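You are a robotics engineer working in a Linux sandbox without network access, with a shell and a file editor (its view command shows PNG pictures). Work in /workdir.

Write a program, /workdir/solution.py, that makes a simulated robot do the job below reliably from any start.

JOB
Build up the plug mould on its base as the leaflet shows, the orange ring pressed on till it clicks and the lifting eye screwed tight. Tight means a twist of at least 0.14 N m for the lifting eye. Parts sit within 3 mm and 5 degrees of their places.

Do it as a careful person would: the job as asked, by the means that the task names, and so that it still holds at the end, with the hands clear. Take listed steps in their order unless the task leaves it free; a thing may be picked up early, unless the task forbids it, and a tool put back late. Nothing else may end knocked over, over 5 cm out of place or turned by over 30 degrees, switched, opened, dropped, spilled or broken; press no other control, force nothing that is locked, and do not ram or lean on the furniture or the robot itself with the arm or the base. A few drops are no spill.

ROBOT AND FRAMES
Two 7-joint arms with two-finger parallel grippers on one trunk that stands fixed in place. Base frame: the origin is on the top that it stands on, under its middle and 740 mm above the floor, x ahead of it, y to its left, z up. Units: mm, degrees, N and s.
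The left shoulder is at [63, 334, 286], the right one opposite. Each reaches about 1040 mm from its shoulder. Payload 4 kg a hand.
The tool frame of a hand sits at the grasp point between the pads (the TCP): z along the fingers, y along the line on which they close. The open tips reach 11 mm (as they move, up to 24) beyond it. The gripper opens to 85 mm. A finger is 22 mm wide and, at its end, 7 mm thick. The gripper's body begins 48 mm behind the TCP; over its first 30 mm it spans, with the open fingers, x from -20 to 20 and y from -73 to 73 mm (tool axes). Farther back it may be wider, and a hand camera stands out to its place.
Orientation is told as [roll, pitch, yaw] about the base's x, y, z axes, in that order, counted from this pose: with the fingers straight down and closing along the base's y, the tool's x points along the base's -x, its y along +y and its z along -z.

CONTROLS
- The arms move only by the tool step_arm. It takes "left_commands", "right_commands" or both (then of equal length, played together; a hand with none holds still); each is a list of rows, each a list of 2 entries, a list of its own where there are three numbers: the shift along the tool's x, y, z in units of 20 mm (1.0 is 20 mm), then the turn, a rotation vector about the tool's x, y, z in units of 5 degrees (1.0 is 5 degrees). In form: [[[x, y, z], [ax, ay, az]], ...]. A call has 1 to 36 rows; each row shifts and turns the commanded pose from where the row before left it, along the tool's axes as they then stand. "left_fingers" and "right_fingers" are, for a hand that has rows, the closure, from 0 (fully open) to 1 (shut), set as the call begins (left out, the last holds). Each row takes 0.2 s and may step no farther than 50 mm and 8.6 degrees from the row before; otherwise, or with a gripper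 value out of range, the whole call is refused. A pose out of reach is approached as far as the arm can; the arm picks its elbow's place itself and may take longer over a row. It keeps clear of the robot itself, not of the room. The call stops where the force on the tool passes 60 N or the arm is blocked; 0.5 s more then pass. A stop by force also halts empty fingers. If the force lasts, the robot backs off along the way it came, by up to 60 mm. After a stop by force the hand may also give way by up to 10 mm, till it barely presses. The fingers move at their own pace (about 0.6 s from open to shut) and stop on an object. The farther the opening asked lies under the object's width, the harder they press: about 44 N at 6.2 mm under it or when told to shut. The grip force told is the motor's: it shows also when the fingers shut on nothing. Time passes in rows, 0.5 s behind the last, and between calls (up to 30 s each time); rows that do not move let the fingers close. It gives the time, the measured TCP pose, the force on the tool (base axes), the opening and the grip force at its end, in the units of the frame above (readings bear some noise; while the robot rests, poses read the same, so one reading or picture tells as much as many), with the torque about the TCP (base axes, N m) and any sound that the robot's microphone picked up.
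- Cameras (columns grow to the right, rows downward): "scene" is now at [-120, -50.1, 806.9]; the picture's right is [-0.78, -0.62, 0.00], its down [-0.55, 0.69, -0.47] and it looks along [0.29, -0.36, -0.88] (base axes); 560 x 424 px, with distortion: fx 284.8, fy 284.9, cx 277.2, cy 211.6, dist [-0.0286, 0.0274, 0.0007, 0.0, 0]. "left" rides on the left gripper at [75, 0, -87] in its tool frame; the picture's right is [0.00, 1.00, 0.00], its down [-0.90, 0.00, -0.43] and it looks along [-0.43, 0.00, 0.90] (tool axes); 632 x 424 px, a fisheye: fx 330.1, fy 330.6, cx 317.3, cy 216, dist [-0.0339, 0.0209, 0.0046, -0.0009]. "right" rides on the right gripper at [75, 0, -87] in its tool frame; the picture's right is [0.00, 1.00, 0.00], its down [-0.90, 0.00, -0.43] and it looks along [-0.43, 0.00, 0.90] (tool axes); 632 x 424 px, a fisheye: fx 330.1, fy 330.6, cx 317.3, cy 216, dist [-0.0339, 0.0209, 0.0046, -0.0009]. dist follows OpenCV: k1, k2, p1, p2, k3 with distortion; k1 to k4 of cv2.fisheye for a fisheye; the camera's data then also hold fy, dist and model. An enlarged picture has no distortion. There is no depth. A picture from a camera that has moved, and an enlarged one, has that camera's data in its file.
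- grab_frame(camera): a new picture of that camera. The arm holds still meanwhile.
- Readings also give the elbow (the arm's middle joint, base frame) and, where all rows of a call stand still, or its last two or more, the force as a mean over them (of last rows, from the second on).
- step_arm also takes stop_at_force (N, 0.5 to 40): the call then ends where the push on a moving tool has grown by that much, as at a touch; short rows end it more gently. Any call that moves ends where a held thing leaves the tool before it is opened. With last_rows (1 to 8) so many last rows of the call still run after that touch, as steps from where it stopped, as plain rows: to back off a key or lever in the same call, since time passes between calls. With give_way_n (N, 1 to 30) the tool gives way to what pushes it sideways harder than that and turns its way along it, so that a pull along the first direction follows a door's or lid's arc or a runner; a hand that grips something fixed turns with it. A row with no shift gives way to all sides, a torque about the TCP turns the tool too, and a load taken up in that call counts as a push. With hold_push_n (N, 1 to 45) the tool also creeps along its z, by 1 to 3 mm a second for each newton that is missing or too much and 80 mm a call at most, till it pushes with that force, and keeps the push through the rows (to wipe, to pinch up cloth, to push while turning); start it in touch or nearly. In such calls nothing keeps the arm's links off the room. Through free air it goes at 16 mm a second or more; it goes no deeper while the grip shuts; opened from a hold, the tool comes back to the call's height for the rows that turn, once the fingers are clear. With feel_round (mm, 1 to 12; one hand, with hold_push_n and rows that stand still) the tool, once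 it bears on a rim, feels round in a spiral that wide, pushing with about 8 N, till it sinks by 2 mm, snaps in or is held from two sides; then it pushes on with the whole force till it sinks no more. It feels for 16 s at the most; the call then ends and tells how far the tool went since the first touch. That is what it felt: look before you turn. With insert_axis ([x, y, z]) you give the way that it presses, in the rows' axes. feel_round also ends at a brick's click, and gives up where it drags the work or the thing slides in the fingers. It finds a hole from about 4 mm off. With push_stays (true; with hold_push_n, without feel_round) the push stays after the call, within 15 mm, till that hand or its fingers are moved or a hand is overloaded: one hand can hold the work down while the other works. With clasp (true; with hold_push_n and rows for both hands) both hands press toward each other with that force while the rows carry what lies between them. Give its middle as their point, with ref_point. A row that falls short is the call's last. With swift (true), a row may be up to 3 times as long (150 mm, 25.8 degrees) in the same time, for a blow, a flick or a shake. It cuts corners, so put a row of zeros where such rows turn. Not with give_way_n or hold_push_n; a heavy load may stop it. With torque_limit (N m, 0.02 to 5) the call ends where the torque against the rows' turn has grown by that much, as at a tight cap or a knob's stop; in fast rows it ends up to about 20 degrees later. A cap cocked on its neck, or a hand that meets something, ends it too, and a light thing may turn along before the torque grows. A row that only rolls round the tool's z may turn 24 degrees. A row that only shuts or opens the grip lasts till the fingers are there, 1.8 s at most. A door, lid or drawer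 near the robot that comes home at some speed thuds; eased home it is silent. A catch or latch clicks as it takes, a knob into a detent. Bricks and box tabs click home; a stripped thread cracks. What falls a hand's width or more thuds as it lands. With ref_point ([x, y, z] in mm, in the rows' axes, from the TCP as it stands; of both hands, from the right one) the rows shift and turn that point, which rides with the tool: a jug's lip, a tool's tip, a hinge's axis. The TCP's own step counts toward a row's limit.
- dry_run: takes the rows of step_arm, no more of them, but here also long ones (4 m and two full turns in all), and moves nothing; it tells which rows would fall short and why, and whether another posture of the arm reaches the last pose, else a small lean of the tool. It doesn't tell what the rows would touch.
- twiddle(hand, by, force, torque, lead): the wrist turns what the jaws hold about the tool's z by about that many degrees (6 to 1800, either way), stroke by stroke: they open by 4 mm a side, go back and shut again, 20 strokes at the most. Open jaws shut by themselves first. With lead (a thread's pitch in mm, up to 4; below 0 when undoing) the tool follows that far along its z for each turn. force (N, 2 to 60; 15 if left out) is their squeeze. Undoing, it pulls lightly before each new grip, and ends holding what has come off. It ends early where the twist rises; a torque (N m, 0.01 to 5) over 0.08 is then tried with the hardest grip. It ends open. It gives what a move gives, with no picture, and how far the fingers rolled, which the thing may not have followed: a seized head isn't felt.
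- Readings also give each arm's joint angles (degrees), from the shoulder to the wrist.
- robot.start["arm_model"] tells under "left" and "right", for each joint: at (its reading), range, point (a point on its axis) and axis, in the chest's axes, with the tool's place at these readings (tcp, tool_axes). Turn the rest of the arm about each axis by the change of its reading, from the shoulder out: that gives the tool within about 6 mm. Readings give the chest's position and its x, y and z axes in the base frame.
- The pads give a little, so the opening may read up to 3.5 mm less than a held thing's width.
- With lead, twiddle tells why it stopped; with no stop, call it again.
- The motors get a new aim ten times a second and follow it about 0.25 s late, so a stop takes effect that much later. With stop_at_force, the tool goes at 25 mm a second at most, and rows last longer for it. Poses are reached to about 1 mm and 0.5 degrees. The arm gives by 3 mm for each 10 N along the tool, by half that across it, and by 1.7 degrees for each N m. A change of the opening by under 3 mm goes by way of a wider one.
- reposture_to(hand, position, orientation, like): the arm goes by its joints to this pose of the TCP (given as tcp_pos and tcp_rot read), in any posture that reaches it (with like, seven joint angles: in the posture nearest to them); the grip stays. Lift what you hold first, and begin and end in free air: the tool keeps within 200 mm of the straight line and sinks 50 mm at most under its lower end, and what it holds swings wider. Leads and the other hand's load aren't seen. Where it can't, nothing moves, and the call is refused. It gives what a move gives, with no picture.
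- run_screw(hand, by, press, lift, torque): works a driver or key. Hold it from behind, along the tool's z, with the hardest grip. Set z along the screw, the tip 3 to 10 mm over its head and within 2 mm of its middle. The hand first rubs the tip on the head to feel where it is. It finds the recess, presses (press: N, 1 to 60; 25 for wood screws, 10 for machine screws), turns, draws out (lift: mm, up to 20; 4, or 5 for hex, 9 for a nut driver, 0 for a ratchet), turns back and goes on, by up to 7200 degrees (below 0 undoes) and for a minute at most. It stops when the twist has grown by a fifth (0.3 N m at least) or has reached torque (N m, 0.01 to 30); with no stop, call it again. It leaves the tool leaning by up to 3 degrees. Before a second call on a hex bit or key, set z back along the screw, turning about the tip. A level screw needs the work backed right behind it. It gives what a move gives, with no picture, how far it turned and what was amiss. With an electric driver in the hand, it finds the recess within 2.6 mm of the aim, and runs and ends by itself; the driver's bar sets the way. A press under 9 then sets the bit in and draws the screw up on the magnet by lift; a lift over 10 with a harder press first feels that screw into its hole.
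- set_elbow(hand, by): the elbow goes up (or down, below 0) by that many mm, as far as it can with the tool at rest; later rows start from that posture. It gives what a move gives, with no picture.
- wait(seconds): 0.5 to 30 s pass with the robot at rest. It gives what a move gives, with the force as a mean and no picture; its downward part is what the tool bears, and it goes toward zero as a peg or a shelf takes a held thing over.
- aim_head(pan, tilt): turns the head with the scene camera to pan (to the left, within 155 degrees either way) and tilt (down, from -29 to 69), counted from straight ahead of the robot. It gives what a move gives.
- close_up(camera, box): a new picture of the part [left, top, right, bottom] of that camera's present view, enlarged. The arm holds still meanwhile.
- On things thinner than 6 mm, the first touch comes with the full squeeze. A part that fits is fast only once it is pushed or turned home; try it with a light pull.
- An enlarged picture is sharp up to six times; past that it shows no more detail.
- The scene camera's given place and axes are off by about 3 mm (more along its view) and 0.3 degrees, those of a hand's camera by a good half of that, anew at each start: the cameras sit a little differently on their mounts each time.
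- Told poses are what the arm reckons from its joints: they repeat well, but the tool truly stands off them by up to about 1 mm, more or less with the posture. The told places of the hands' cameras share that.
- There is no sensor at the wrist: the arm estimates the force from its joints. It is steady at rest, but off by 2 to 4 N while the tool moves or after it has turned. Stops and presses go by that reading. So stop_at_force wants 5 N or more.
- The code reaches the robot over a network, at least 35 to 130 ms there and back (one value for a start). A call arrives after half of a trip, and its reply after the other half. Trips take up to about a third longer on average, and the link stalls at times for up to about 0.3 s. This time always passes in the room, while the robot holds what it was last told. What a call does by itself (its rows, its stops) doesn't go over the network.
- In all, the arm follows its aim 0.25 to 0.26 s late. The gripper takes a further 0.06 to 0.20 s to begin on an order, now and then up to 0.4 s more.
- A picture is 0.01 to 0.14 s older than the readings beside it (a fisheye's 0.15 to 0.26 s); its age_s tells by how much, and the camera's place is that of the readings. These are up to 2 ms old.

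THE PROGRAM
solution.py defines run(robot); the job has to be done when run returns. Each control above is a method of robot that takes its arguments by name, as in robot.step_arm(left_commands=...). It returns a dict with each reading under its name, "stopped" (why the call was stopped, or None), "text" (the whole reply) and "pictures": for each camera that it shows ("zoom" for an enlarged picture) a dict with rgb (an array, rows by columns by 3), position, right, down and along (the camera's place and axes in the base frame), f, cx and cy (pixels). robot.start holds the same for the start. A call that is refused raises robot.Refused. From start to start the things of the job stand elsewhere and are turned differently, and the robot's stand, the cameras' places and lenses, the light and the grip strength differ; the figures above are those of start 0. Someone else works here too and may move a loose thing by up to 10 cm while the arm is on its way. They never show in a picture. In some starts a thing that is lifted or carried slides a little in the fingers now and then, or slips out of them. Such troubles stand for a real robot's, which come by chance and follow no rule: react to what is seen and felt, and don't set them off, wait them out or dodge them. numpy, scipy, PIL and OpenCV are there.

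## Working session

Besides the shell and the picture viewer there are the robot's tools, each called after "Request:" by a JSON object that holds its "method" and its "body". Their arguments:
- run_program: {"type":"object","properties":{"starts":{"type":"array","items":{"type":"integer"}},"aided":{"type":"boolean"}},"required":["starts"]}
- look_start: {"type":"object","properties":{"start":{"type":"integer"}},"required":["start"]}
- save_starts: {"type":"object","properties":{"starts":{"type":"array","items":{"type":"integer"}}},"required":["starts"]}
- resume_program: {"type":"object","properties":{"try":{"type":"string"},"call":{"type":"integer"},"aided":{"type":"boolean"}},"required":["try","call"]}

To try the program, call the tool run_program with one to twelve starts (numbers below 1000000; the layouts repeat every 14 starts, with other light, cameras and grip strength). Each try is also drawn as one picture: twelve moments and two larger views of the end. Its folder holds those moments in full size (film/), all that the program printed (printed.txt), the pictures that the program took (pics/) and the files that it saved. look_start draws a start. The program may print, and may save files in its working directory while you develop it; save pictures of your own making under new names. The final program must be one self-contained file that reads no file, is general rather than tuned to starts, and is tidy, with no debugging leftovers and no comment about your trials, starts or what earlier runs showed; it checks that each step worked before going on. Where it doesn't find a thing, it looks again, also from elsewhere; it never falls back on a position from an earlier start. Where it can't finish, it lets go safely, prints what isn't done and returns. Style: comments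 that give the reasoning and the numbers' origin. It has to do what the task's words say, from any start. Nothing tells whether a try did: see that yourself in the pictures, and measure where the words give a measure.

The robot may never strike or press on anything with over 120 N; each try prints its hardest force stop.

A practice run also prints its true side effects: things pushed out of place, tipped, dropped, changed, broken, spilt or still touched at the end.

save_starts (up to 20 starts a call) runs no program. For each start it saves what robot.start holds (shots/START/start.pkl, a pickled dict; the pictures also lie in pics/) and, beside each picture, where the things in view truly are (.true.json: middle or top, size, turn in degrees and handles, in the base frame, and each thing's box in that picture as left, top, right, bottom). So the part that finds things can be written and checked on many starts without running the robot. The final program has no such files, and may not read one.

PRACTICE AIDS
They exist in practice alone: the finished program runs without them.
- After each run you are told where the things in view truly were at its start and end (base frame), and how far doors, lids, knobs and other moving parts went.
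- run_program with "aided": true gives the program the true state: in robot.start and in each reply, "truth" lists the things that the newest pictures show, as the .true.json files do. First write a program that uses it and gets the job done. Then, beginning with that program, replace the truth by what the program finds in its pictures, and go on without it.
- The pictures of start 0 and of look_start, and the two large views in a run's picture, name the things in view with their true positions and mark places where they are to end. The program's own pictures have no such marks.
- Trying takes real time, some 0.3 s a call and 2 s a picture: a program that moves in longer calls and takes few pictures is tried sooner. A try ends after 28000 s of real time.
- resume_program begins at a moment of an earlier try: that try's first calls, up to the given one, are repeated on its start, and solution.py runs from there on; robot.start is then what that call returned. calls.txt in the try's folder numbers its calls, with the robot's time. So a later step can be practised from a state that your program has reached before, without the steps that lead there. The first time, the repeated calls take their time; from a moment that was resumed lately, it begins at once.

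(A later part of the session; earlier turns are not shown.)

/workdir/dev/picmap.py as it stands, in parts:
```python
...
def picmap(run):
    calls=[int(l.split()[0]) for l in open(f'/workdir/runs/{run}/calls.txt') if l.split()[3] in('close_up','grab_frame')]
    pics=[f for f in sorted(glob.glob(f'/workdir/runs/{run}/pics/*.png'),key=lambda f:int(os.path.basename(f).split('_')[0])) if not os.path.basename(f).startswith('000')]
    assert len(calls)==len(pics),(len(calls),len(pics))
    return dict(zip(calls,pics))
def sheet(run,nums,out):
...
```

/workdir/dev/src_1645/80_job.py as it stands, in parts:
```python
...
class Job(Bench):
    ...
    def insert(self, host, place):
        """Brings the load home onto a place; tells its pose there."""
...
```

Request:
{"method": "run_program", "body": {"starts": [65,66,67,68,69,70,71,72,73,74,75,76]}}

```text
start 65: the program ran to its end; ended at 777 s after 400 calls; force stops 0; side effects: none; picture: runs/038_start65/film.png
truly, at the start (base frame, mm): ejector plate middle [726.0, -422.0, 32.0], turned 143.0 degrees; core plate middle [657.0, -506.0, 9.0], turned 128.0 degrees; cavity plate middle [563.0, -575.0, 11.0], turned 128.0 degrees; return spring middle [368.0, -412.0, 29.0], turned 149.0 degrees; spacer block middle [475.0, -119.0, 17.0], turned 140.0 degrees; core insert middle [422.0, -178.0, 11.0], turned 126.0 degrees; guide pillar middle [399.0, -360.0, 21.0], turned 149.0 degrees; return spring middle [317.0, -381.0, 29.0], turned 149.0 degrees; spacer block middle [547.0, -136.0, 17.0], turned 173.0 degrees; core insert middle [349.0, -168.0, 11.0], turned 100.0 degrees; guide pillar middle [347.0, -330.0, 21.0], turned 149.0 degrees; sprue bush middle [296.0, -299.0, 21.0],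 turned 149.0 degrees; locating ring middle [397.0, -20.0, 6.0], turned -27.0 degrees; lifting eye middle [265.0, -351.0, 33.0], turned 149.0 degrees; leaflet middle [254.0, -609.0, 133.0], turned 137.0 degrees; pin holder middle [332.0, -356.0, 14.0], turned 149.0 degrees
truly, at the end (base frame, mm): ejector plate middle [512.0, -339.0, 48.0], turned 136.0 degrees; core plate middle [512.0, -339.0, 59.0], turned 135.0 degrees; cavity plate middle [512.0, -339.0, 79.0], turned 134.0 degrees; return spring middle [530.0, -376.0, 39.0], turned 19.0 degrees; spacer block middle [466.0, -292.0, 33.0], turned 135.0 degrees; core insert middle [528.0, -355.0, 69.0], turned -84.0 degrees; guide pillar middle [548.0, -396.0, 72.0], turned -135.0 degrees; return spring middle [476.0, -322.0, 39.0], turned -179.0 degrees; spacer block middle [558.0, -386.0, 33.0], turned 135.0 degrees; core insert middle [496.0, -324.0, 69.0], turned -96.0 degrees; guide pillar middle [456.0, -302.0, 72.0], turned -147.0 degrees; sprue bush middle [512.0, -339.0, 85.0], turned -167.0 degrees; locating ring middle [512.0, -339.0, 96.0], turned 107.0 degrees; lifting eye middle [480.0, -306.0, 105.0], turned -121.0 degrees; pin holder middle [332.0, -356.0, 14.0], turned 149.0 degrees; leaflet middle [254.0, -609.0, 133.0], turned 137.0 degrees
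The mould is built up, the ring has clicked and the eye is tight.

start 66: the program ran to its end; ended at 825 s after 418 calls; force stops 0; side effects: none; picture: runs/038_start66/film.png
truly, at the start (base frame, mm): ejector plate middle [418.0, -489.0, 32.0], turned 90.0 degrees; core plate middle [332.0, -485.0, 9.0], turned 91.0 degrees; cavity plate middle [182.0, -373.0, 11.0], turned 95.0 degrees; return spring middle [142.0, -143.0, 29.0], turned 114.0 degrees; spacer block middle [371.0, -176.0, 17.0], turned 117.0 degrees; core insert middle [419.0, -120.0, 11.0], turned 74.0 degrees; guide pillar middle [197.0, -119.0, 21.0], turned 114.0 degrees; return spring middle [118.0, -88.0, 29.0], turned 114.0 degrees; spacer block middle [406.0, -9.0, 17.0], turned 60.0 degrees; core insert middle [299.0, -71.0, 11.0], turned 80.0 degrees; guide pillar middle [173.0, -64.0, 21.0], turned 114.0 degrees; sprue bush middle [149.0, -9.0, 21.0], turned 114.0 degrees; locating ring middle [391.0, 75.0, 6.0], turned -88.0 degrees; lifting eye middle [94.0, -33.0, 33.0], turned 114.0 degrees; filter bowl middle [252.0, -690.0, 88.0], turned 90.0 degrees; baffle nut middle [252.0, -690.0, 87.0], turned 90.0 degrees
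truly, at the end (base frame, mm): ejector plate middle [272.0, -252.0, 48.0], turned 90.0 degrees; core plate middle [272.0, -252.0, 59.0], turned 90.0 degrees; cavity plate middle [272.0, -252.0, 79.0], turned 89.0 degrees; return spring middle [259.0, -291.0, 39.0], turned 117.0 degrees; spacer block middle [272.0, -318.0, 33.0], turned 90.0 degrees; core insert middle [272.0, -275.0, 69.0], turned 161.0 degrees; guide pillar middle [257.0, -318.0, 72.0], turned 91.0 degrees; return spring middle [259.0, -215.0, 39.0], turned -109.0 degrees; spacer block middle [272.0, -186.0, 33.0], turned 90.0 degrees; core insert middle [272.0, -231.0, 69.0], turned 169.0 degrees; guide pillar middle [259.0, -186.0, 72.0], turned -12.0 degrees; sprue bush middle [272.0, -252.0, 85.0], turned -137.0 degrees; locating ring middle [272.0, -252.0, 96.0], turned -105.0 degrees; lifting eye middle [273.0, -206.0, 105.0], turned -16.0 degrees; filter bowl middle [252.0, -690.0, 88.0], turned 90.0 degrees; baffle nut middle [252.0, -690.0, 87.0], turned 90.0 degrees
truly, parts that move: brown kit box inner wall turns from 90 (shut) to 0 (open) degrees: 0 at the start, 0 to 0 on the way, 0 at the end; brown kit box left front ear turns from 90 (shut) to 0 (open) degrees: -0 at the start, -0 to -0 on the way, -0 at the end
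The mould is built up, the ring has clicked and the eye is tight.

start 67: the program ran to its end; ended at 908 s after 459 calls; force stops 0; side effects: none; picture: runs/038_start67/film.png
truly, at the start (base frame, mm): ejector plate middle [381.0, -613.0, 32.0], turned 80.0 degrees; core plate middle [278.0, -614.0, 9.0], turned 91.0 degrees; cavity plate middle [28.0, -579.0, 11.0], turned 101.0 degrees; return spring middle [65.0, -242.0, 29.0], turned 90.0 degrees; spacer block middle [350.0, -281.0, 17.0], turned 56.0 degrees; core insert middle [331.0, -345.0, 11.0], turned 54.0 degrees; guide pillar middle [125.0, -242.0, 21.0], turned 90.0 degrees; return spring middle [65.0, -182.0, 29.0], turned 90.0 degrees; spacer block middle [367.0, -178.0, 17.0], turned 73.0 degrees; core insert middle [183.0, -235.0, 11.0], turned 66.0 degrees; guide pillar middle [125.0, -182.0, 21.0], turned 90.0 degrees; sprue bush middle [125.0, -122.0, 21.0], turned 90.0 degrees; locating ring middle [203.0, -52.0, 6.0], turned -130.0 degrees; lifting eye middle [65.0, -122.0, 33.0], turned 90.0 degrees; filter bowl middle [202.0, -840.0, 88.0], turned 90.0 degrees; baffle nut middle [202.0, -840.0, 87.0], turned 90.0 degrees
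truly, at the end (base frame, mm): ejector plate middle [222.0, -402.0, 48.0], turned 90.0 degrees; core plate middle [222.0, -402.0, 59.0], turned 90.0 degrees; cavity plate middle [222.0, -402.0, 79.0], turned 89.0 degrees; return spring middle [209.0, -364.0, 39.0], turned -45.0 degrees; spacer block middle [222.0, -468.0, 33.0], turned -90.0 degrees; core insert middle [222.0, -424.0, 69.0], turned 68.0 degrees; guide pillar middle [209.0, -336.0, 72.0], turned 33.0 degrees; return spring middle [210.0, -440.0, 39.0], turned 109.0 degrees; spacer block middle [222.0, -336.0, 33.0], turned 90.0 degrees; core insert middle [222.0, -380.0, 69.0], turned 125.0 degrees; guide pillar middle [207.0, -468.0, 72.0], turned 168.0 degrees; sprue bush middle [222.0, -403.0, 85.0], turned 163.0 degrees; locating ring middle [222.0, -402.0, 96.0], turned 78.0 degrees; lifting eye middle [223.0, -356.0, 105.0], turned -107.0 degrees; pin holder middle [95.0, -182.0, 14.0], turned 90.0 degrees; brown kit box inner wall middle [376.0, 270.0, 2.0], turned to 0.0 degrees (shut 90.0, open 0.0)
truly, parts that move: brown kit box inner wall turns from 90 (shut) to 0 (open) degrees: 0 at the start, 0 to 0 on the way, 0 at the end; brown kit box wall top turns from 90 (shut) to 0 (open) degrees: -0 at the start, -0 to -0 on the way, -0 at the end
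The mould is built up, the ring has clicked and the eye is tight.

start 68: the program ran to its end; ended at 825 s after 398 calls; force stops 0; side effects: none; picture: runs/038_start68/film.png
truly, at the start (base frame, mm): ejector plate middle [368.0, -673.0, 32.0], turned 108.0 degrees; core plate middle [244.0, -630.0, 9.0], turned 84.0 degrees; cavity plate middle [77.0, -521.0, 11.0], turned 91.0 degrees; return spring middle [131.0, -193.0, 29.0], turned 89.0 degrees; spacer block middle [386.0, -324.0, 17.0], turned 65.0 degrees; core insert middle [293.0, -232.0, 11.0], turned 95.0 degrees; guide pillar middle [191.0, -194.0, 21.0], turned 89.0 degrees; return spring middle [132.0, -133.0, 29.0], turned 89.0 degrees; spacer block middle [359.0, -177.0, 17.0], turned 59.0 degrees; core insert middle [260.0, -168.0, 11.0], turned 95.0 degrees; guide pillar middle [192.0, -134.0, 21.0], turned 89.0 degrees; sprue bush middle [193.0, -74.0, 21.0], turned 89.0 degrees; locating ring middle [348.0, -89.0, 6.0], turned -116.0 degrees; lifting eye middle [133.0, -73.0, 33.0], turned 89.0 degrees; spare coil middle [297.0, 49.0, 14.0], turned 98.0 degrees; brown kit box left front ear middle [329.0, 167.0, 2.0], turned to -0.0 degrees (shut 90.0, open 0.0)
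truly, at the end (base frame, mm): ejector plate middle [222.0, -402.0, 48.0], turned 90.0 degrees; core plate middle [222.0, -402.0, 59.0], turned 90.0 degrees; cavity plate middle [222.0, -402.0, 79.0], turned 89.0 degrees; spacer block middle [222.0, -336.0, 33.0], turned 90.0 degrees; core insert middle [222.0, -424.0, 69.0], turned -37.0 degrees; guide pillar middle [209.0, -336.0, 72.0], turned 102.0 degrees; spacer block middle [222.0, -468.0, 33.0], turned -90.0 degrees; core insert middle [222.0, -380.0, 69.0], turned -57.0 degrees; guide pillar middle [207.0, -468.0, 72.0], turned -14.0 degrees; sprue bush middle [222.0, -402.0, 85.0], turned -46.0 degrees; locating ring middle [222.0, -402.0, 96.0], turned 106.0 degrees; lifting eye middle [223.0, -356.0, 105.0], turned -121.0 degrees; filter bowl middle [202.0, -840.0, 88.0], turned 90.0 degrees; pin holder middle [162.0, -133.0, 14.0], turned 89.0 degrees; baffle nut middle [202.0, -840.0, 87.0], turned 90.0 degrees; new element middle [202.0, -840.0, 61.0], turned -90.0 degrees
truly, parts that move: brown kit box left front ear turns from 90 (shut) to 0 (open) degrees: -0 at the start, -0 to -0 on the way, -0 at the end; brown kit box inner wall turns from 90 (shut) to 0 (open) degrees: 0 at the start, 0 to 0 on the way, 0 at the end; brown kit box wall top turns from 90 (shut) to 0 (open) degrees: -0 at the start, -0 to -0 on the way, -0 at the end; brown kit box right front ear turns from 90 (shut) to 0 (open) degrees: -0 at the start, -0 to -0 on the way, -0 at the end; brown kit box left side turns from 90 (shut) to 0 (open) degrees: 0 at the start, 0 to 0 on the way, 0 at the end; brown kit box front wall turns from 90 (shut) to 0 (open) degrees: -0 at the start, -0 to -0 on the way, -0 at the end;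 brown kit box left back ear turns from 90 (shut) to 0 (open) degrees: 0 at the start, 0 to 0 on the way, 0 at the end
The mould is built up, the ring has clicked and the eye is tight.

start 69: the program ran to its end; ended at 876 s after 447 calls; force stops 0; side effects: none; picture: runs/038_start69/film.png
truly, at the start (base frame, mm): ejector plate middle [319.0, -566.0, 32.0], turned 91.0 degrees; core plate middle [191.0, -547.0, 9.0], turned 78.0 degrees; cavity plate middle [51.0, -530.0, 11.0], turned 54.0 degrees; return spring middle [69.0, -206.0, 29.0], turned 83.0 degrees; spacer block middle [330.0, -150.0, 17.0], turned 66.0 degrees; core insert middle [225.0, -122.0, 11.0], turned 70.0 degrees; guide pillar middle [129.0, -213.0, 21.0], turned 83.0 degrees; return spring middle [76.0, -146.0, 29.0], turned 83.0 degrees; spacer block middle [350.0, -8.0, 17.0], turned 75.0 degrees; core insert middle [212.0, -48.0, 11.0], turned 100.0 degrees; guide pillar middle [136.0, -153.0, 21.0], turned 83.0 degrees; sprue bush middle [143.0, -94.0, 21.0], turned 83.0 degrees; locating ring middle [129.0, 22.0, 6.0], turned -109.0 degrees; lifting eye middle [83.0, -87.0, 33.0], turned 83.0 degrees; spare coil middle [297.0, 149.0, 14.0], turned 98.0 degrees; filter bowl middle [202.0, -740.0, 88.0], turned 90.0 degrees
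truly, at the end (base frame, mm): ejector plate middle [222.0, -302.0, 48.0], turned 90.0 degrees; core plate middle [222.0, -302.0, 59.0], turned 90.0 degrees; cavity plate middle [222.0, -302.0, 79.0], turned 89.0 degrees; return spring middle [209.0, -263.0, 39.0], turned 160.0 degrees; spacer block middle [222.0, -368.0, 33.0], turned 90.0 degrees; core insert middle [221.0, -324.0, 69.0], turned -141.0 degrees; guide pillar middle [209.0, -236.0, 72.0], turned 55.0 degrees; return spring middle [208.0, -340.0, 39.0], turned 73.0 degrees; spacer block middle [222.0, -236.0, 33.0], turned 90.0 degrees; core insert middle [222.0, -280.0, 69.0], turned -95.0 degrees; guide pillar middle [207.0, -368.0, 72.0], turned 123.0 degrees; sprue bush middle [222.0, -302.0, 85.0], turned 119.0 degrees; locating ring middle [222.0, -302.0, 96.0], turned -81.0 degrees; lifting eye middle [223.0, -256.0, 105.0], turned -106.0 degrees; filter bowl middle [202.0, -740.0, 88.0], turned 90.0 degrees; pin holder middle [106.0, -150.0, 14.0], turned 83.0 degrees
truly, parts that move: brown kit box inner wall turns from 90 (shut) to 0 (open) degrees: 0 at the start, 0 to 0 on the way, 0 at the end; brown kit box wall top turns from 90 (shut) to 0 (open) degrees: -0 at the start, -0 to -0 on the way, -0 at the end
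The mould is built up, the ring has clicked and the eye is tight.

start 70: the program ran to its end; ended at 784 s after 393 calls; force stops 0; side effects: none; picture: runs/038_start70/film.png
truly, at the start (base frame, mm): ejector plate middle [338.0, -542.0, 32.0], turned 55.0 degrees; core plate middle [211.0, -620.0, 9.0], turned 102.0 degrees; cavity plate middle [67.0, -572.0, 11.0], turned 111.0 degrees; return spring middle [100.0, -242.0, 29.0], turned 99.0 degrees; spacer block middle [371.0, -227.0, 17.0], turned 97.0 degrees; core insert middle [224.0, -222.0, 11.0], turned 118.0 degrees; guide pillar middle [159.0, -233.0, 21.0], turned 99.0 degrees; return spring middle [91.0, -183.0, 29.0], turned 99.0 degrees; spacer block middle [334.0, -173.0, 17.0], turned 113.0 degrees; core insert middle [371.0, -280.0, 11.0], turned 109.0 degrees; guide pillar middle [150.0, -174.0, 21.0], turned 99.0 degrees; sprue bush middle [141.0, -114.0, 21.0], turned 99.0 degrees; locating ring middle [260.0, -115.0, 6.0], turned -97.0 degrees; lifting eye middle [81.0, -124.0, 33.0], turned 99.0 degrees; spare coil middle [297.0, 49.0, 14.0], turned 98.0 degrees; brown kit box left front ear middle [329.0, 167.0, 2.0], turned to -0.0 degrees (shut 90.0, open 0.0)
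truly, at the end (base frame, mm): ejector plate middle [222.0, -402.0, 48.0], turned 90.0 degrees; core plate middle [222.0, -402.0, 59.0], turned 90.0 degrees; cavity plate middle [222.0, -403.0, 79.0], turned 89.0 degrees; return spring middle [209.0, -364.0, 39.0], turned -19.0 degrees; spacer block middle [222.0, -468.0, 33.0], turned -90.0 degrees; core insert middle [222.0, -380.0, 69.0], turned 157.0 degrees; guide pillar middle [209.0, -336.0, 72.0], turned 78.0 degrees; return spring middle [209.0, -440.0, 39.0], turned 135.0 degrees; spacer block middle [222.0, -336.0, 33.0], turned 90.0 degrees; core insert middle [222.0, -425.0, 69.0], turned 78.0 degrees; guide pillar middle [207.0, -468.0, 72.0], turned -170.0 degrees; sprue bush middle [222.0, -402.0, 85.0], turned 162.0 degrees; locating ring middle [222.0, -403.0, 96.0], turned 127.0 degrees; lifting eye middle [223.0, -357.0, 105.0], turned -121.0 degrees; pin holder middle [120.0, -178.0, 14.0], turned 99.0 degrees; filter bowl middle [202.0, -840.0, 88.0], turned 90.0 degrees
truly, parts that move: brown kit box left front ear turns from 90 (shut) to 0 (open) degrees: -0 at the start, -0 to -0 on the way, -0 at the end; brown kit box inner wall turns from 90 (shut) to 0 (open) degrees: 0 at the start, 0 to 0 on the way, 0 at the end; brown kit box wall top turns from 90 (shut) to 0 (open) degrees: -0 at the start, -0 to -0 on the way, -0 at the end
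The mould is built up, the ring has clicked and the eye is tight.

start 71: the program ran to its end; ended at 1010 s after 453 calls; force stops 0; side effects: none; picture: runs/038_start71/film.png
truly, at the start (base frame, mm): ejector plate middle [365.0, -508.0, 32.0], turned 55.0 degrees; core plate middle [259.0, -673.0, 9.0], turned 75.0 degrees; cavity plate middle [95.0, -598.0, 11.0], turned 63.0 degrees; return spring middle [111.0, -237.0, 29.0], turned 86.0 degrees; spacer block middle [391.0, -213.0, 17.0], turned 110.0 degrees; core insert middle [397.0, -350.0, 11.0], turned 81.0 degrees; guide pillar middle [171.0, -241.0, 21.0], turned 86.0 degrees; return spring middle [115.0, -177.0, 29.0], turned 86.0 degrees; spacer block middle [342.0, -97.0, 17.0], turned 106.0 degrees; core insert middle [310.0, -157.0, 11.0], turned 56.0 degrees; guide pillar middle [175.0, -181.0, 21.0], turned 86.0 degrees; sprue bush middle [180.0, -121.0, 21.0], turned 86.0 degrees; locating ring middle [249.0, -109.0, 6.0], turned -95.0 degrees; lifting eye middle [120.0, -117.0, 33.0], turned 86.0 degrees; spare coil middle [297.0, 49.0, 14.0], turned 98.0 degrees; brown kit box left front ear middle [329.0, 167.0, 2.0], turned to -0.0 degrees (shut 90.0, open 0.0)
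truly, at the end (base frame, mm): ejector plate middle [222.0, -402.0, 48.0], turned 90.0 degrees; core plate middle [222.0, -402.0, 59.0], turned 90.0 degrees; cavity plate middle [222.0, -402.0, 79.0], turned 89.0 degrees; return spring middle [209.0, -365.0, 39.0], turned -22.0 degrees; spacer block middle [222.0, -336.0, 33.0], turned 90.0 degrees; core insert middle [222.0, -424.0, 69.0], turned 52.0 degrees; guide pillar middle [209.0, -336.0, 72.0], turned 78.0 degrees; return spring middle [209.0, -440.0, 39.0], turned -82.0 degrees; spacer block middle [222.0, -468.0, 33.0], turned -90.0 degrees; core insert middle [222.0, -380.0, 69.0], turned -143.0 degrees; guide pillar middle [207.0, -468.0, 72.0], turned 168.0 degrees; sprue bush middle [222.0, -402.0, 85.0], turned -45.0 degrees; locating ring middle [222.0, -402.0, 96.0], turned 129.0 degrees; lifting eye middle [223.0, -356.0, 105.0], turned -121.0 degrees; pin holder middle [145.0, -179.0, 14.0], turned 86.0 degrees; filter bowl middle [202.0, -840.0, 88.0], turned 90.0 degrees
truly, parts that move: brown kit box left front ear turns from 90 (shut) to 0 (open) degrees: -0 at the start, -0 to -0 on the way, -0 at the end; brown kit box inner wall turns from 90 (shut) to 0 (open) degrees: 0 at the start, 0 to 0 on the way, 0 at the end; brown kit box wall top turns from 90 (shut) to 0 (open) degrees: -0 at the start, -0 to -0 on the way, -0 at the end
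Trying again: the part has slipped out of the fingers
Trying again: the part has slipped out of the fingers
The mould is built up, the ring has clicked and the eye is tight.

start 72: the program ran to its end; ended at 1083 s after 589 calls; force stops 0; side effects: none; picture: runs/038_start72/film.png
truly, at the start (base frame, mm): ejector plate middle [371.0, -538.0, 32.0], turned 83.0 degrees; core plate middle [184.0, -656.0, 9.0], turned 108.0 degrees; cavity plate middle [41.0, -503.0, 11.0], turned 69.0 degrees; return spring middle [71.0, -196.0, 29.0], turned 63.0 degrees; spacer block middle [319.0, -333.0, 17.0], turned 75.0 degrees; core insert middle [302.0, -268.0, 11.0], turned 80.0 degrees; guide pillar middle [125.0, -223.0, 21.0], turned 63.0 degrees; return spring middle [98.0, -142.0, 29.0], turned 63.0 degrees; spacer block middle [361.0, -157.0, 17.0], turned 79.0 degrees; core insert middle [373.0, -244.0, 11.0], turned 107.0 degrees; guide pillar middle [152.0, -169.0, 21.0], turned 63.0 degrees; sprue bush middle [179.0, -116.0, 21.0], turned 63.0 degrees; locating ring middle [320.0, -68.0, 6.0], turned -112.0 degrees; lifting eye middle [125.0, -89.0, 33.0], turned 63.0 degrees; spare coil middle [297.0, 49.0, 14.0], turned 98.0 degrees; brown kit box left front ear middle [329.0, 167.0, 2.0], turned to -0.0 degrees (shut 90.0, open 0.0)
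truly, at the end (base frame, mm): ejector plate middle [222.0, -402.0, 48.0], turned 90.0 degrees; core plate middle [222.0, -402.0, 59.0], turned 90.0 degrees; cavity plate middle [222.0, -402.0, 79.0], turned 89.0 degrees; return spring middle [209.0, -440.0, 39.0], turned 71.0 degrees; spacer block middle [222.0, -336.0, 33.0], turned 90.0 degrees; core insert middle [222.0, -380.0, 69.0], turned -70.0 degrees; guide pillar middle [209.0, -336.0, 72.0], turned 10.0 degrees; return spring middle [209.0, -363.0, 39.0], turned -1.0 degrees; spacer block middle [222.0, -468.0, 33.0], turned -90.0 degrees; core insert middle [222.0, -424.0, 69.0], turned 76.0 degrees; guide pillar middle [207.0, -468.0, 72.0], turned 145.0 degrees; sprue bush middle [222.0, -402.0, 85.0], turned -62.0 degrees; locating ring middle [222.0, -402.0, 96.0], turned 111.0 degrees; lifting eye middle [223.0, -356.0, 105.0], turned 74.0 degrees; pin holder middle [125.0, -155.0, 14.0], turned 63.0 degrees; brown kit box inner wall middle [376.0, 270.0, 2.0], turned to 0.0 degrees (shut 90.0, open 0.0)
truly, parts that move: brown kit box left front ear turns from 90 (shut) to 0 (open) degrees: -0 at the start, -0 to -0 on the way, -0 at the end; brown kit box inner wall turns from 90 (shut) to 0 (open) degrees: 0 at the start, 0 to 0 on the way, 0 at the end; brown kit box wall top turns from 90 (shut) to 0 (open) degrees: -0 at the start, -0 to -0 on the way, -0 at the end
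The mould is built up, the ring has clicked and the eye is tight.

start 73: the program ran to its end; ended at 842 s after 409 calls; force stops 0; side effects: none; picture: runs/038_start73/film.png
truly, at the start (base frame, mm): ejector plate middle [421.0, -574.0, 32.0], turned 101.0 degrees; core plate middle [320.0, -594.0, 9.0], turned 97.0 degrees; cavity plate middle [136.0, -568.0, 11.0], turned 124.0 degrees; return spring middle [179.0, -219.0, 29.0], turned 115.0 degrees; spacer block middle [369.0, -255.0, 17.0], turned 100.0 degrees; core insert middle [300.0, -172.0, 11.0], turned 90.0 degrees; guide pillar middle [233.0, -194.0, 21.0], turned 115.0 degrees; spacer block middle [373.0, -196.0, 17.0], turned 76.0 degrees; core insert middle [323.0, -105.0, 11.0], turned 86.0 degrees; guide pillar middle [208.0, -139.0, 21.0], turned 115.0 degrees; sprue bush middle [183.0, -85.0, 21.0], turned 115.0 degrees; locating ring middle [429.0, -115.0, 6.0], turned -66.0 degrees; lifting eye middle [129.0, -110.0, 33.0], turned 115.0 degrees; filter bowl middle [252.0, -790.0, 88.0], turned 90.0 degrees; baffle nut middle [252.0, -790.0, 87.0], turned 90.0 degrees; new element middle [252.0, -790.0, 61.0], turned -90.0 degrees
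truly, at the end (base frame, mm): ejector plate middle [272.0, -352.0, 48.0], turned 90.0 degrees; core plate middle [272.0, -352.0, 59.0], turned 90.0 degrees; cavity plate middle [272.0, -352.0, 79.0], turned 89.0 degrees; return spring middle [259.0, -390.0, 39.0], turned 155.0 degrees; spacer block middle [272.0, -286.0, 33.0], turned 90.0 degrees; core insert middle [272.0, -374.0, 69.0], turned -30.0 degrees; guide pillar middle [257.0, -418.0, 72.0], turned 55.0 degrees; return spring middle [259.0, -314.0, 39.0], turned 115.0 degrees; spacer block middle [272.0, -418.0, 33.0], turned 90.0 degrees; core insert middle [272.0, -331.0, 69.0], turned -22.0 degrees; guide pillar middle [259.0, -286.0, 72.0], turned 100.0 degrees; sprue bush middle [272.0, -352.0, 85.0], turned 12.0 degrees; locating ring middle [272.0, -352.0, 96.0], turned -82.0 degrees; lifting eye middle [273.0, -306.0, 105.0], turned 164.0 degrees; filter bowl middle [252.0, -790.0, 88.0], turned 90.0 degrees; baffle nut middle [252.0, -790.0, 87.0], turned 90.0 degrees
truly, parts that move: brown kit box inner wall turns from 90 (shut) to 0 (open) degrees: 0 at the start, 0 to 0 on the way, 0 at the end; brown kit box wall top turns from 90 (shut) to 0 (open) degrees: -0 at the start, -0 to -0 on the way, -0 at the end; brown kit box front wall turns from 90 (shut) to 0 (open) degrees: -0 at the start, -0 to -0 on the way, -0 at the end
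The mould is built up, the ring has clicked and the eye is tight.

start 74: the program ran to its end; ended at 865 s after 433 calls; force stops 0; side effects: none; picture: runs/038_start74/film.png
truly, at the start (base frame, mm): ejector plate middle [345.0, -599.0, 32.0], turned 95.0 degrees; core plate middle [235.0, -644.0, 9.0], turned 92.0 degrees; cavity plate middle [51.0, -572.0, 11.0], turned 79.0 degrees; return spring middle [117.0, -233.0, 29.0], turned 97.0 degrees; spacer block middle [390.0, -293.0, 17.0], turned 61.0 degrees; core insert middle [323.0, -305.0, 11.0], turned 79.0 degrees; guide pillar middle [177.0, -226.0, 21.0], turned 97.0 degrees; return spring middle [110.0, -173.0, 29.0], turned 97.0 degrees; spacer block middle [324.0, -183.0, 17.0], turned 90.0 degrees; core insert middle [239.0, -195.0, 11.0], turned 81.0 degrees; guide pillar middle [170.0, -166.0, 21.0], turned 97.0 degrees; sprue bush middle [163.0, -107.0, 21.0], turned 97.0 degrees; locating ring middle [328.0, -119.0, 6.0], turned -69.0 degrees; lifting eye middle [104.0, -114.0, 33.0], turned 97.0 degrees; spare coil middle [297.0, 49.0, 14.0], turned 98.0 degrees; brown kit box left front ear middle [329.0, 167.0, 2.0], turned to -0.0 degrees (shut 90.0, open 0.0)
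truly, at the end (base frame, mm): ejector plate middle [222.0, -402.0, 48.0], turned 90.0 degrees; core plate middle [222.0, -402.0, 59.0], turned 90.0 degrees; cavity plate middle [222.0, -402.0, 79.0], turned 89.0 degrees; return spring middle [209.0, -363.0, 39.0], turned 0.0 degrees; spacer block middle [222.0, -336.0, 33.0], turned 90.0 degrees; core insert middle [222.0, -424.0, 69.0], turned 50.0 degrees; guide pillar middle [209.0, -336.0, 72.0], turned 100.0 degrees; return spring middle [209.0, -440.0, 39.0], turned 134.0 degrees; spacer block middle [222.0, -468.0, 33.0], turned -90.0 degrees; core insert middle [222.0, -380.0, 69.0], turned 125.0 degrees; guide pillar middle [207.0, -468.0, 72.0], turned -34.0 degrees; sprue bush middle [222.0, -402.0, 85.0], turned -46.0 degrees; locating ring middle [222.0, -402.0, 96.0], turned 155.0 degrees; lifting eye middle [223.0, -356.0, 105.0], turned -106.0 degrees; pin holder middle [140.0, -170.0, 14.0], turned 97.0 degrees; brown kit box inner wall middle [376.0, 270.0, 2.0], turned to 0.0 degrees (shut 90.0, open 0.0)
truly, parts that move: brown kit box left front ear turns from 90 (shut) to 0 (open) degrees: -0 at the start, -0 to -0 on the way, -0 at the end; brown kit box inner wall turns from 90 (shut) to 0 (open) degrees: 0 at the start, 0 to 0 on the way, 0 at the end; brown kit box wall top turns from 90 (shut) to 0 (open) degrees: -0 at the start, -0 to -0 on the way, -0 at the end
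The mould is built up, the ring has clicked and the eye is tight.

start 75: the program ran to its end; ended at 908 s after 443 calls; force stops 0; side effects: none; picture: runs/038_start75/film.png
truly, at the start (base frame, mm): ejector plate middle [377.0, -485.0, 32.0], turned 100.0 degrees; core plate middle [306.0, -634.0, 9.0], turned 90.0 degrees; cavity plate middle [175.0, -468.0, 11.0], turned 128.0 degrees; return spring middle [91.0, -212.0, 29.0], turned 99.0 degrees; spacer block middle [333.0, -233.0, 17.0], turned 76.0 degrees; core insert middle [253.0, -133.0, 11.0], turned 74.0 degrees; guide pillar middle [150.0, -202.0, 21.0], turned 99.0 degrees; return spring middle [82.0, -153.0, 29.0], turned 99.0 degrees; spacer block middle [396.0, -62.0, 17.0], turned 83.0 degrees; core insert middle [366.0, -150.0, 11.0], turned 61.0 degrees; guide pillar middle [141.0, -143.0, 21.0], turned 99.0 degrees; sprue bush middle [131.0, -84.0, 21.0], turned 99.0 degrees; locating ring middle [440.0, -130.0, 6.0], turned -57.0 degrees; lifting eye middle [72.0, -93.0, 33.0], turned 99.0 degrees; filter bowl middle [252.0, -790.0, 88.0], turned 90.0 degrees; baffle nut middle [252.0, -790.0, 87.0], turned 90.0 degrees
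truly, at the end (base frame, mm): ejector plate middle [272.0, -352.0, 48.0], turned 90.0 degrees; core plate middle [272.0, -352.0, 59.0], turned 90.0 degrees; cavity plate middle [272.0, -352.0, 79.0], turned 89.0 degrees; return spring middle [259.0, -314.0, 39.0], turned 179.0 degrees; spacer block middle [272.0, -418.0, 33.0], turned 90.0 degrees; core insert middle [272.0, -330.0, 69.0], turned -30.0 degrees; guide pillar middle [259.0, -285.0, 72.0], turned -11.0 degrees; return spring middle [258.0, -390.0, 39.0], turned 153.0 degrees; spacer block middle [272.0, -286.0, 33.0], turned 90.0 degrees; core insert middle [272.0, -374.0, 69.0], turned 61.0 degrees; guide pillar middle [257.0, -418.0, 72.0], turned -148.0 degrees; sprue bush middle [272.0, -352.0, 85.0], turned -153.0 degrees; locating ring middle [272.0, -352.0, 96.0], turned -73.0 degrees; lifting eye middle [273.0, -306.0, 105.0], turned 164.0 degrees; filter bowl middle [252.0, -790.0, 88.0], turned 90.0 degrees; baffle nut middle [252.0, -790.0, 87.0], turned 90.0 degrees
truly, parts that move: brown kit box inner wall turns from 90 (shut) to 0 (open) degrees: 0 at the start, 0 to 0 on the way, 0 at the end; brown kit box wall top turns from 90 (shut) to 0 (open) degrees: -0 at the start, -0 to -0 on the way, -0 at the end
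Trying again: the part has slipped out of the fingers
The mould is built up, the ring has clicked and the eye is tight.

start 76: the program ran to its end; ended at 802 s after 414 calls; force stops 0; side effects: none; picture: runs/038_start76/film.png
truly, at the start (base frame, mm): ejector plate middle [742.0, -332.0, 32.0], turned 132.0 degrees; core plate middle [695.0, -543.0, 9.0], turned 108.0 degrees; cavity plate middle [570.0, -631.0, 11.0], turned 153.0 degrees; return spring middle [316.0, -439.0, 29.0], turned 124.0 degrees; spacer block middle [489.0, -213.0, 17.0], turned 111.0 degrees; core insert middle [356.0, -261.0, 11.0], turned 131.0 degrees; guide pillar middle [365.0, -405.0, 21.0], turned 124.0 degrees; return spring middle [282.0, -389.0, 29.0], turned 124.0 degrees; spacer block middle [439.0, -105.0, 17.0], turned 134.0 degrees; core insert middle [354.0, -184.0, 11.0], turned 144.0 degrees; guide pillar middle [331.0, -355.0, 21.0], turned 124.0 degrees; sprue bush middle [297.0, -306.0, 21.0], turned 124.0 degrees; locating ring middle [287.0, -70.0, 6.0], turned -31.0 degrees; lifting eye middle [248.0, -340.0, 33.0], turned 124.0 degrees; leaflet middle [225.0, -590.0, 133.0], turned 137.0 degrees; pin holder middle [307.0, -372.0, 14.0], turned 124.0 degrees
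truly, at the end (base frame, mm): ejector plate middle [512.0, -339.0, 48.0], turned 135.0 degrees; core plate middle [512.0, -339.0, 59.0], turned 135.0 degrees; cavity plate middle [512.0, -340.0, 79.0], turned 134.0 degrees; return spring middle [530.0, -375.0, 39.0], turned 63.0 degrees; spacer block middle [559.0, -386.0, 33.0], turned 135.0 degrees; core insert middle [496.0, -324.0, 69.0], turned 173.0 degrees; guide pillar middle [548.0, -397.0, 72.0], turned 78.0 degrees; return spring middle [476.0, -321.0, 39.0], turned -178.0 degrees; spacer block middle [466.0, -293.0, 33.0], turned 135.0 degrees; core insert middle [528.0, -355.0, 69.0], turned 53.0 degrees; guide pillar middle [456.0, -302.0, 72.0], turned -169.0 degrees; sprue bush middle [513.0, -340.0, 85.0], turned 73.0 degrees; locating ring middle [512.0, -340.0, 96.0], turned 102.0 degrees; lifting eye middle [480.0, -306.0, 105.0], turned -121.0 degrees; pin holder middle [307.0, -372.0, 14.0], turned 124.0 degrees; leaflet middle [225.0, -590.0, 133.0], turned 137.0 degrees
The mould is built up, the ring has clicked and the eye is tight.
```

```bash
cd /workdir && cmp solution.py dev/final_1715.py && ls runs/038_start72 && head -c 1500 runs/038_start72/calls.txt && for s in 65 66 67 68 69 70 71 72 73 74 75 76; do echo "== $s"; grep -n -i -o -E "snap[a-z ]*|pop[a-z ]*|thud[a-z ]*|crack[a-z ]*|blocked[a-z ]*|left the[a-z ]*" runs/038_start$s/calls.txt | head -12; done
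```

```text
calls.txt
film
film.png
pics
printed.txt
solution.py
1 8.2 s reposture_to
2 11.7 s reposture_to
3 11.8 s close_up
4 12.0 s grab_frame
5 13.5 s close_up
6 17.4 s close_up
7 21.9 s close_up
8 23.9 s close_up
9 25.7 s close_up
10 26.1 s close_up
11 26.4 s close_up
12 27.8 s close_up
13 29.1 s close_up
14 30.8 s close_up
15 32.5 s close_up
16 40.3 s reposture_to
17 44.2 s reposture_to
18 44.3 s close_up
19 44.4 s grab_frame
20 47.8 s close_up
21 52.0 s reposture_to
22 54.9 s reposture_to
23 55.0 s grab_frame
24 57.3 s close_up
25 66.4 s reposture_to
26 66.4 s dry_run
27 68.0 s step_arm
28 68.1 s close_up
29 69.4 s step_arm
30 73.6 s step_arm
31 74.9 s step_arm
32 76.6 s step_arm
33 76.8 s dry_run
34 83.0 s step_arm
35 83.1 s close_up
36 83.4 s close_up
37 85.1 s step_arm
38 89.7 s step_arm
39 89.7 s close_up
40 92.0 s step_arm
41 94.1 s step_arm
42 95.1 s step_arm
43 96.5 s step_arm
44 96.6 s close_up
45 98.3 s step_arm
46 107.3 s reposture_to
47 112.9 s reposture_to
48 112.9 s dry_run
49 114.7 s step_arm
50 114.8 s close_up
51 116.5 s step_arm
52 118.3 s step_arm
53 119.5 s step_arm
54 121.2 s step_arm
55 121.4 s dry_run
56 127.4 s step_arm
57 127.5 s close_up
58 127.8 s close_up
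59 129.9 s step_arm
60 133.2 s step_arm
61 133.3 s close_up
62 135.0 s step_arm
63 136.6 s step_arm
64 138.3 s step_arm
65 138.4 s close_up
66 140.5 s step_arm
67 150.6 s reposture_to
68 150.6 s dry_run
69 152.4 s step_arm
70 152.5 s close_up
71 154.3 s step_arm
72 156.0 s step_arm
73 157.4 s step_arm
74 159.4 s step_arm
75 159.7 s dry_run
76 165.8 s step== 65
== 66
== 67
== 68
== 69
== 70
== 71
== 72
== 73
== 74
== 75
== 76
```

View /workdir/runs/038_start72/film.png

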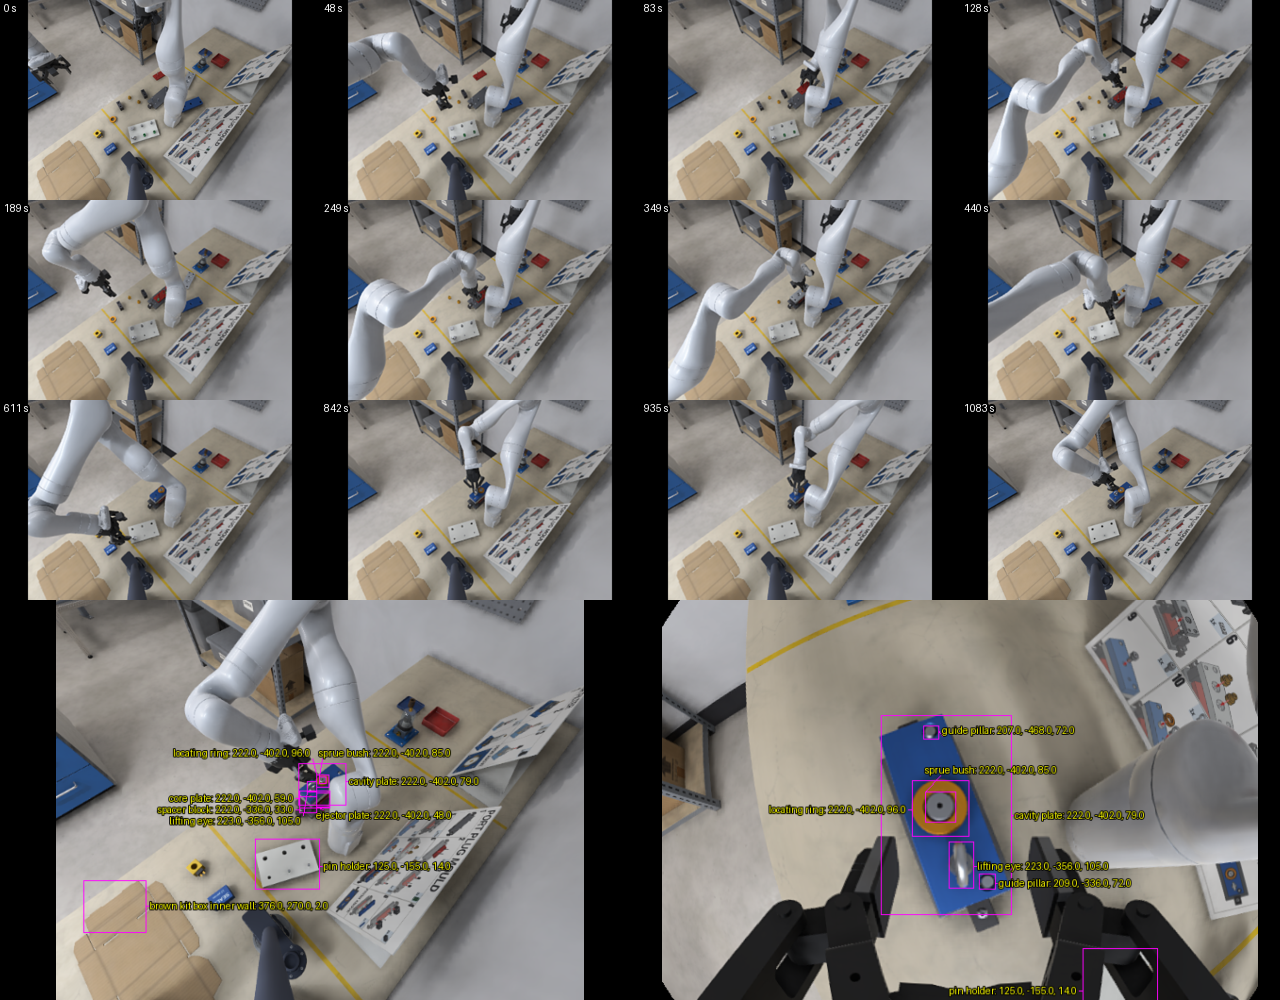

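```bash
cd /workdir && for s in 65 66 67 68 69 70 71 72 73 74 75 76; do echo "== $s: $(wc -l < runs/038_start$s/calls.txt) calls"; awk 'NF>4' runs/038_start$s/calls.txt | cut -c1-170 | grep -v -i "grown by\|push on" | head -8; done; echo; awk 'NF>4' runs/038_start72/calls.txt | cut -c1-200 | tail -45; cat dev/picmap.py
```

```text
== 65: 400 calls
== 66: 418 calls
== 67: 459 calls
== 68: 398 calls
== 69: 446 calls
== 70: 393 calls
== 71: 453 calls
== 72: 589 calls
== 73: 409 calls
== 74: 433 calls
== 75: 443 calls
== 76: 414 calls

import cv2,glob,numpy as np,os
def picmap(run):
    calls=[int(l.split()[0]) for l in open(f'/workdir/runs/{run}/calls.txt') if l.split()[3] in('close_up','grab_frame')]
    pics=[f for f in sorted(glob.glob(f'/workdir/runs/{run}/pics/*.png'),key=lambda f:int(os.path.basename(f).split('_')[0])) if not os.path.basename(f).startswith('000')]
    assert len(calls)==len(pics),(len(calls),len(pics))
    return dict(zip(calls,pics))
def sheet(run,nums,out):
    ims=[]; m=picmap(run)
    for n in nums:
        if n not in m: print('none',n); continue
        im=cv2.imread(m[n]); s=420/max(im.shape[:2]); im=cv2.resize(im,None,fx=s,fy=s,interpolation=cv2.INTER_AREA)
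        c=np.zeros((420,420,3),np.uint8); c[:im.shape[0],:im.shape[1]]=im; cv2.putText(c,'%d %s'%(n,os.path.basename(m[n])[:3]),(5,25),0,0.9,(0,255,255),2); ims.append(c)
    while len(ims)%4: ims.append(np.zeros_like(ims[0]))
    cv2.imwrite(out,np.vstack([np.hstack(ims[i:i+4]) for i in range(0,len(ims),4)]))
```

```bash
cd /workdir && python3 - <<'EOF'
from PIL import Image, ImageDraw
ims=[]
for s in range(65,77):
    im=Image.open(f'runs/038_start{s}/film.png').convert('RGB')
    w,h=im.size
    c=im.crop((w//2,600,w,h)).resize((480,300))
    ImageDraw.Draw(c).text((4,4),str(s),fill=(255,255,255))
    ims.append(c)
S=Image.new('RGB',(1440,1200))
for i,c in enumerate(ims): S.paste(c,((i%3)*480,(i//3)*300))
S.save('dev/ends_038.png')
EOF
```

```text
(no output)
```

View /workdir/dev/ends_038.png

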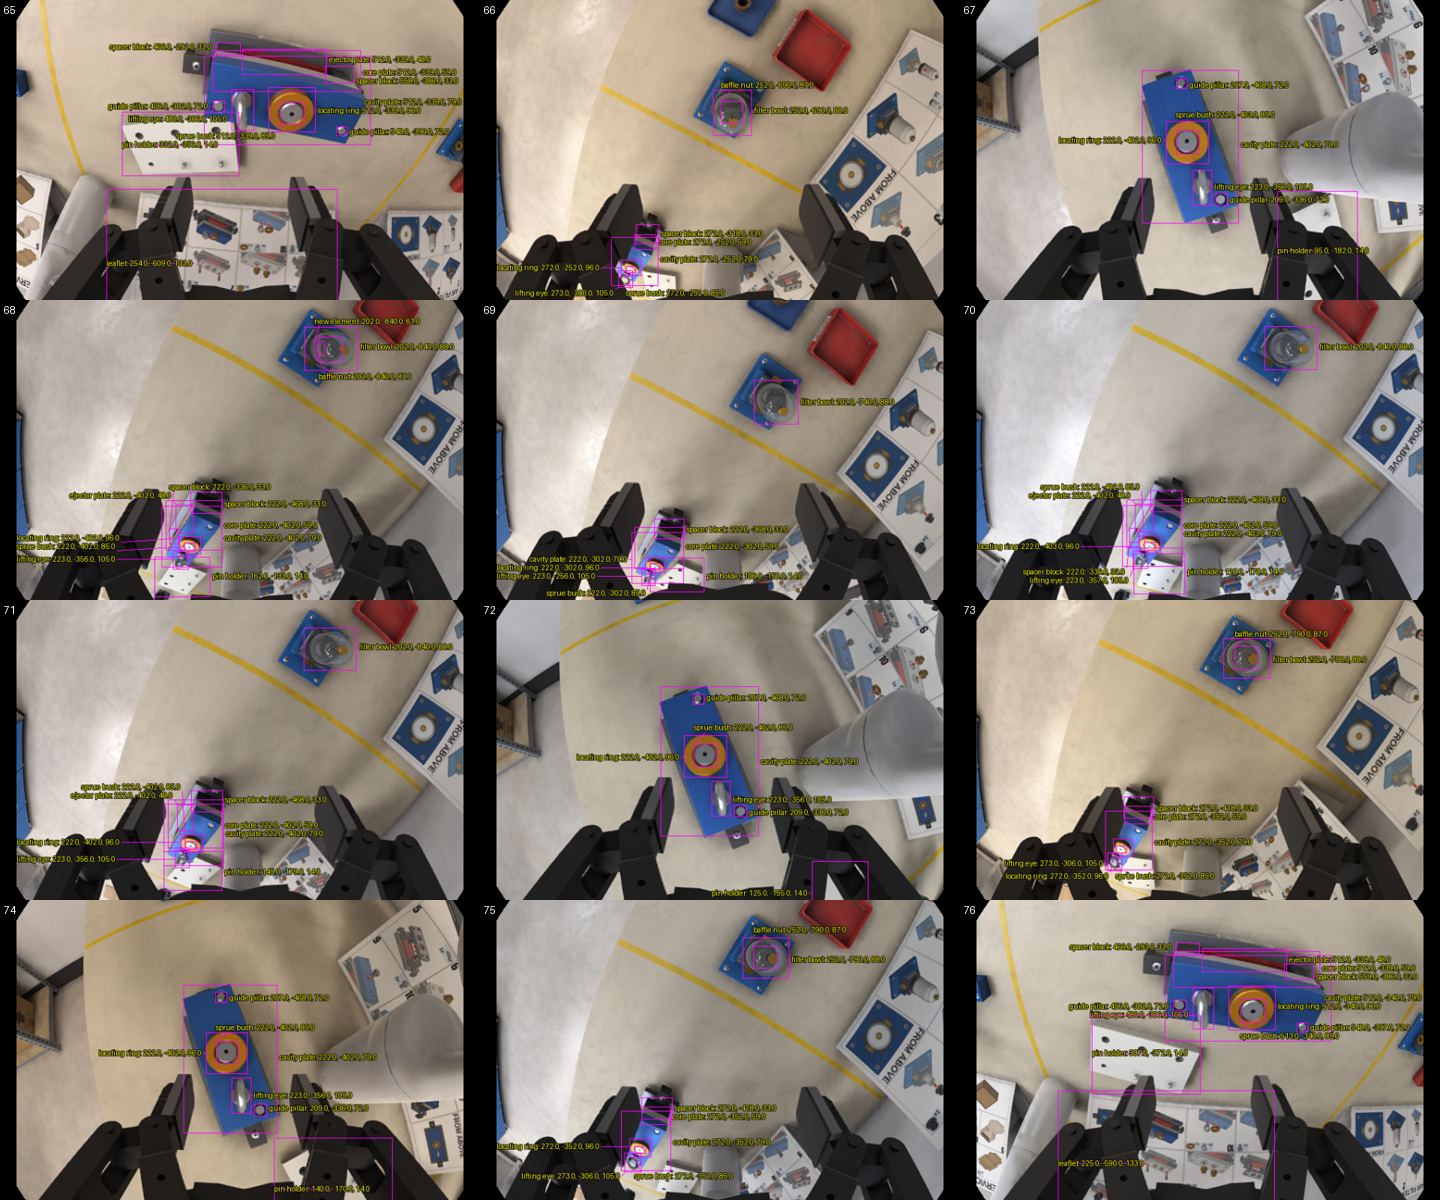

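```bash
cd /workdir && python3 - <<'EOF'
import sys; sys.path.insert(0,'dev')
from picmap import *
m=picmap('038_start68'); ks=sorted(m); print(ks[:45])
sheet('038_start68',[k for k in ks if 20<k<125][:20],'dev/s68.png')
m=picmap('038_start72'); ks=sorted(m); print(ks[-70:])
t={int(l.split()[0]):float(l.split()[1]) for l in open('runs/038_start72/calls.txt')}
print([t[k] for k in ks[-70:]])
sheet('038_start72',ks[-60::3][:16]+ks[-4:],'dev/s72.png')
EOF
cat runs/038_start72/printed.txt; grep -v -E "^[0-9]+ [0-9.]+ s [a-z_]+$" runs/038_start69/calls.txt | head
```

```text
[3, 4, 5, 6, 7, 8, 9, 10, 11, 12, 14, 16, 17, 18, 22, 29, 30, 33, 38, 42, 45, 52, 53, 56, 60, 65, 72, 73, 76, 80, 86, 93, 94, 97, 102, 108, 115, 116, 120, 124, 130, 137, 138, 141, 146]
[249, 252, 256, 262, 270, 271, 275, 279, 284, 292, 293, 296, 303, 309, 317, 318, 321, 324, 329, 334, 339, 344, 349, 354, 359, 364, 369, 374, 379, 384, 389, 394, 399, 404, 409, 414, 419, 424, 429, 434, 439, 444, 449, 454, 460, 465, 470, 475, 480, 485, 490, 495, 500, 505, 510, 515, 520, 525, 530, 535, 540, 545, 550, 556, 561, 566, 571, 576, 581, 586]
[495.3, 502.0, 506.8, 520.8, 538.7, 539.1, 547.0, 552.5, 565.5, 580.5, 581.0, 586.1, 595.7, 612.6, 628.2, 628.5, 633.5, 639.6, 645.5, 654.0, 664.8, 674.1, 680.2, 687.4, 700.8, 706.5, 713.3, 727.6, 733.4, 741.1, 747.1, 752.3, 763.7, 771.0, 779.1, 785.1, 791.5, 805.3, 811.4, 818.4, 833.9, 839.8, 848.6, 855.7, 871.1, 877.1, 883.7, 890.1, 898.7, 909.2, 918.9, 924.7, 932.0, 938.1, 945.0, 955.9, 965.5, 971.4, 981.2, 992.1, 1004.1, 1010.0, 1020.1, 1032.0, 1041.9, 1047.8, 1055.7, 1061.8, 1072.2, 1078.3]
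The mould is built up, the ring has clicked and the eye is tight.
```

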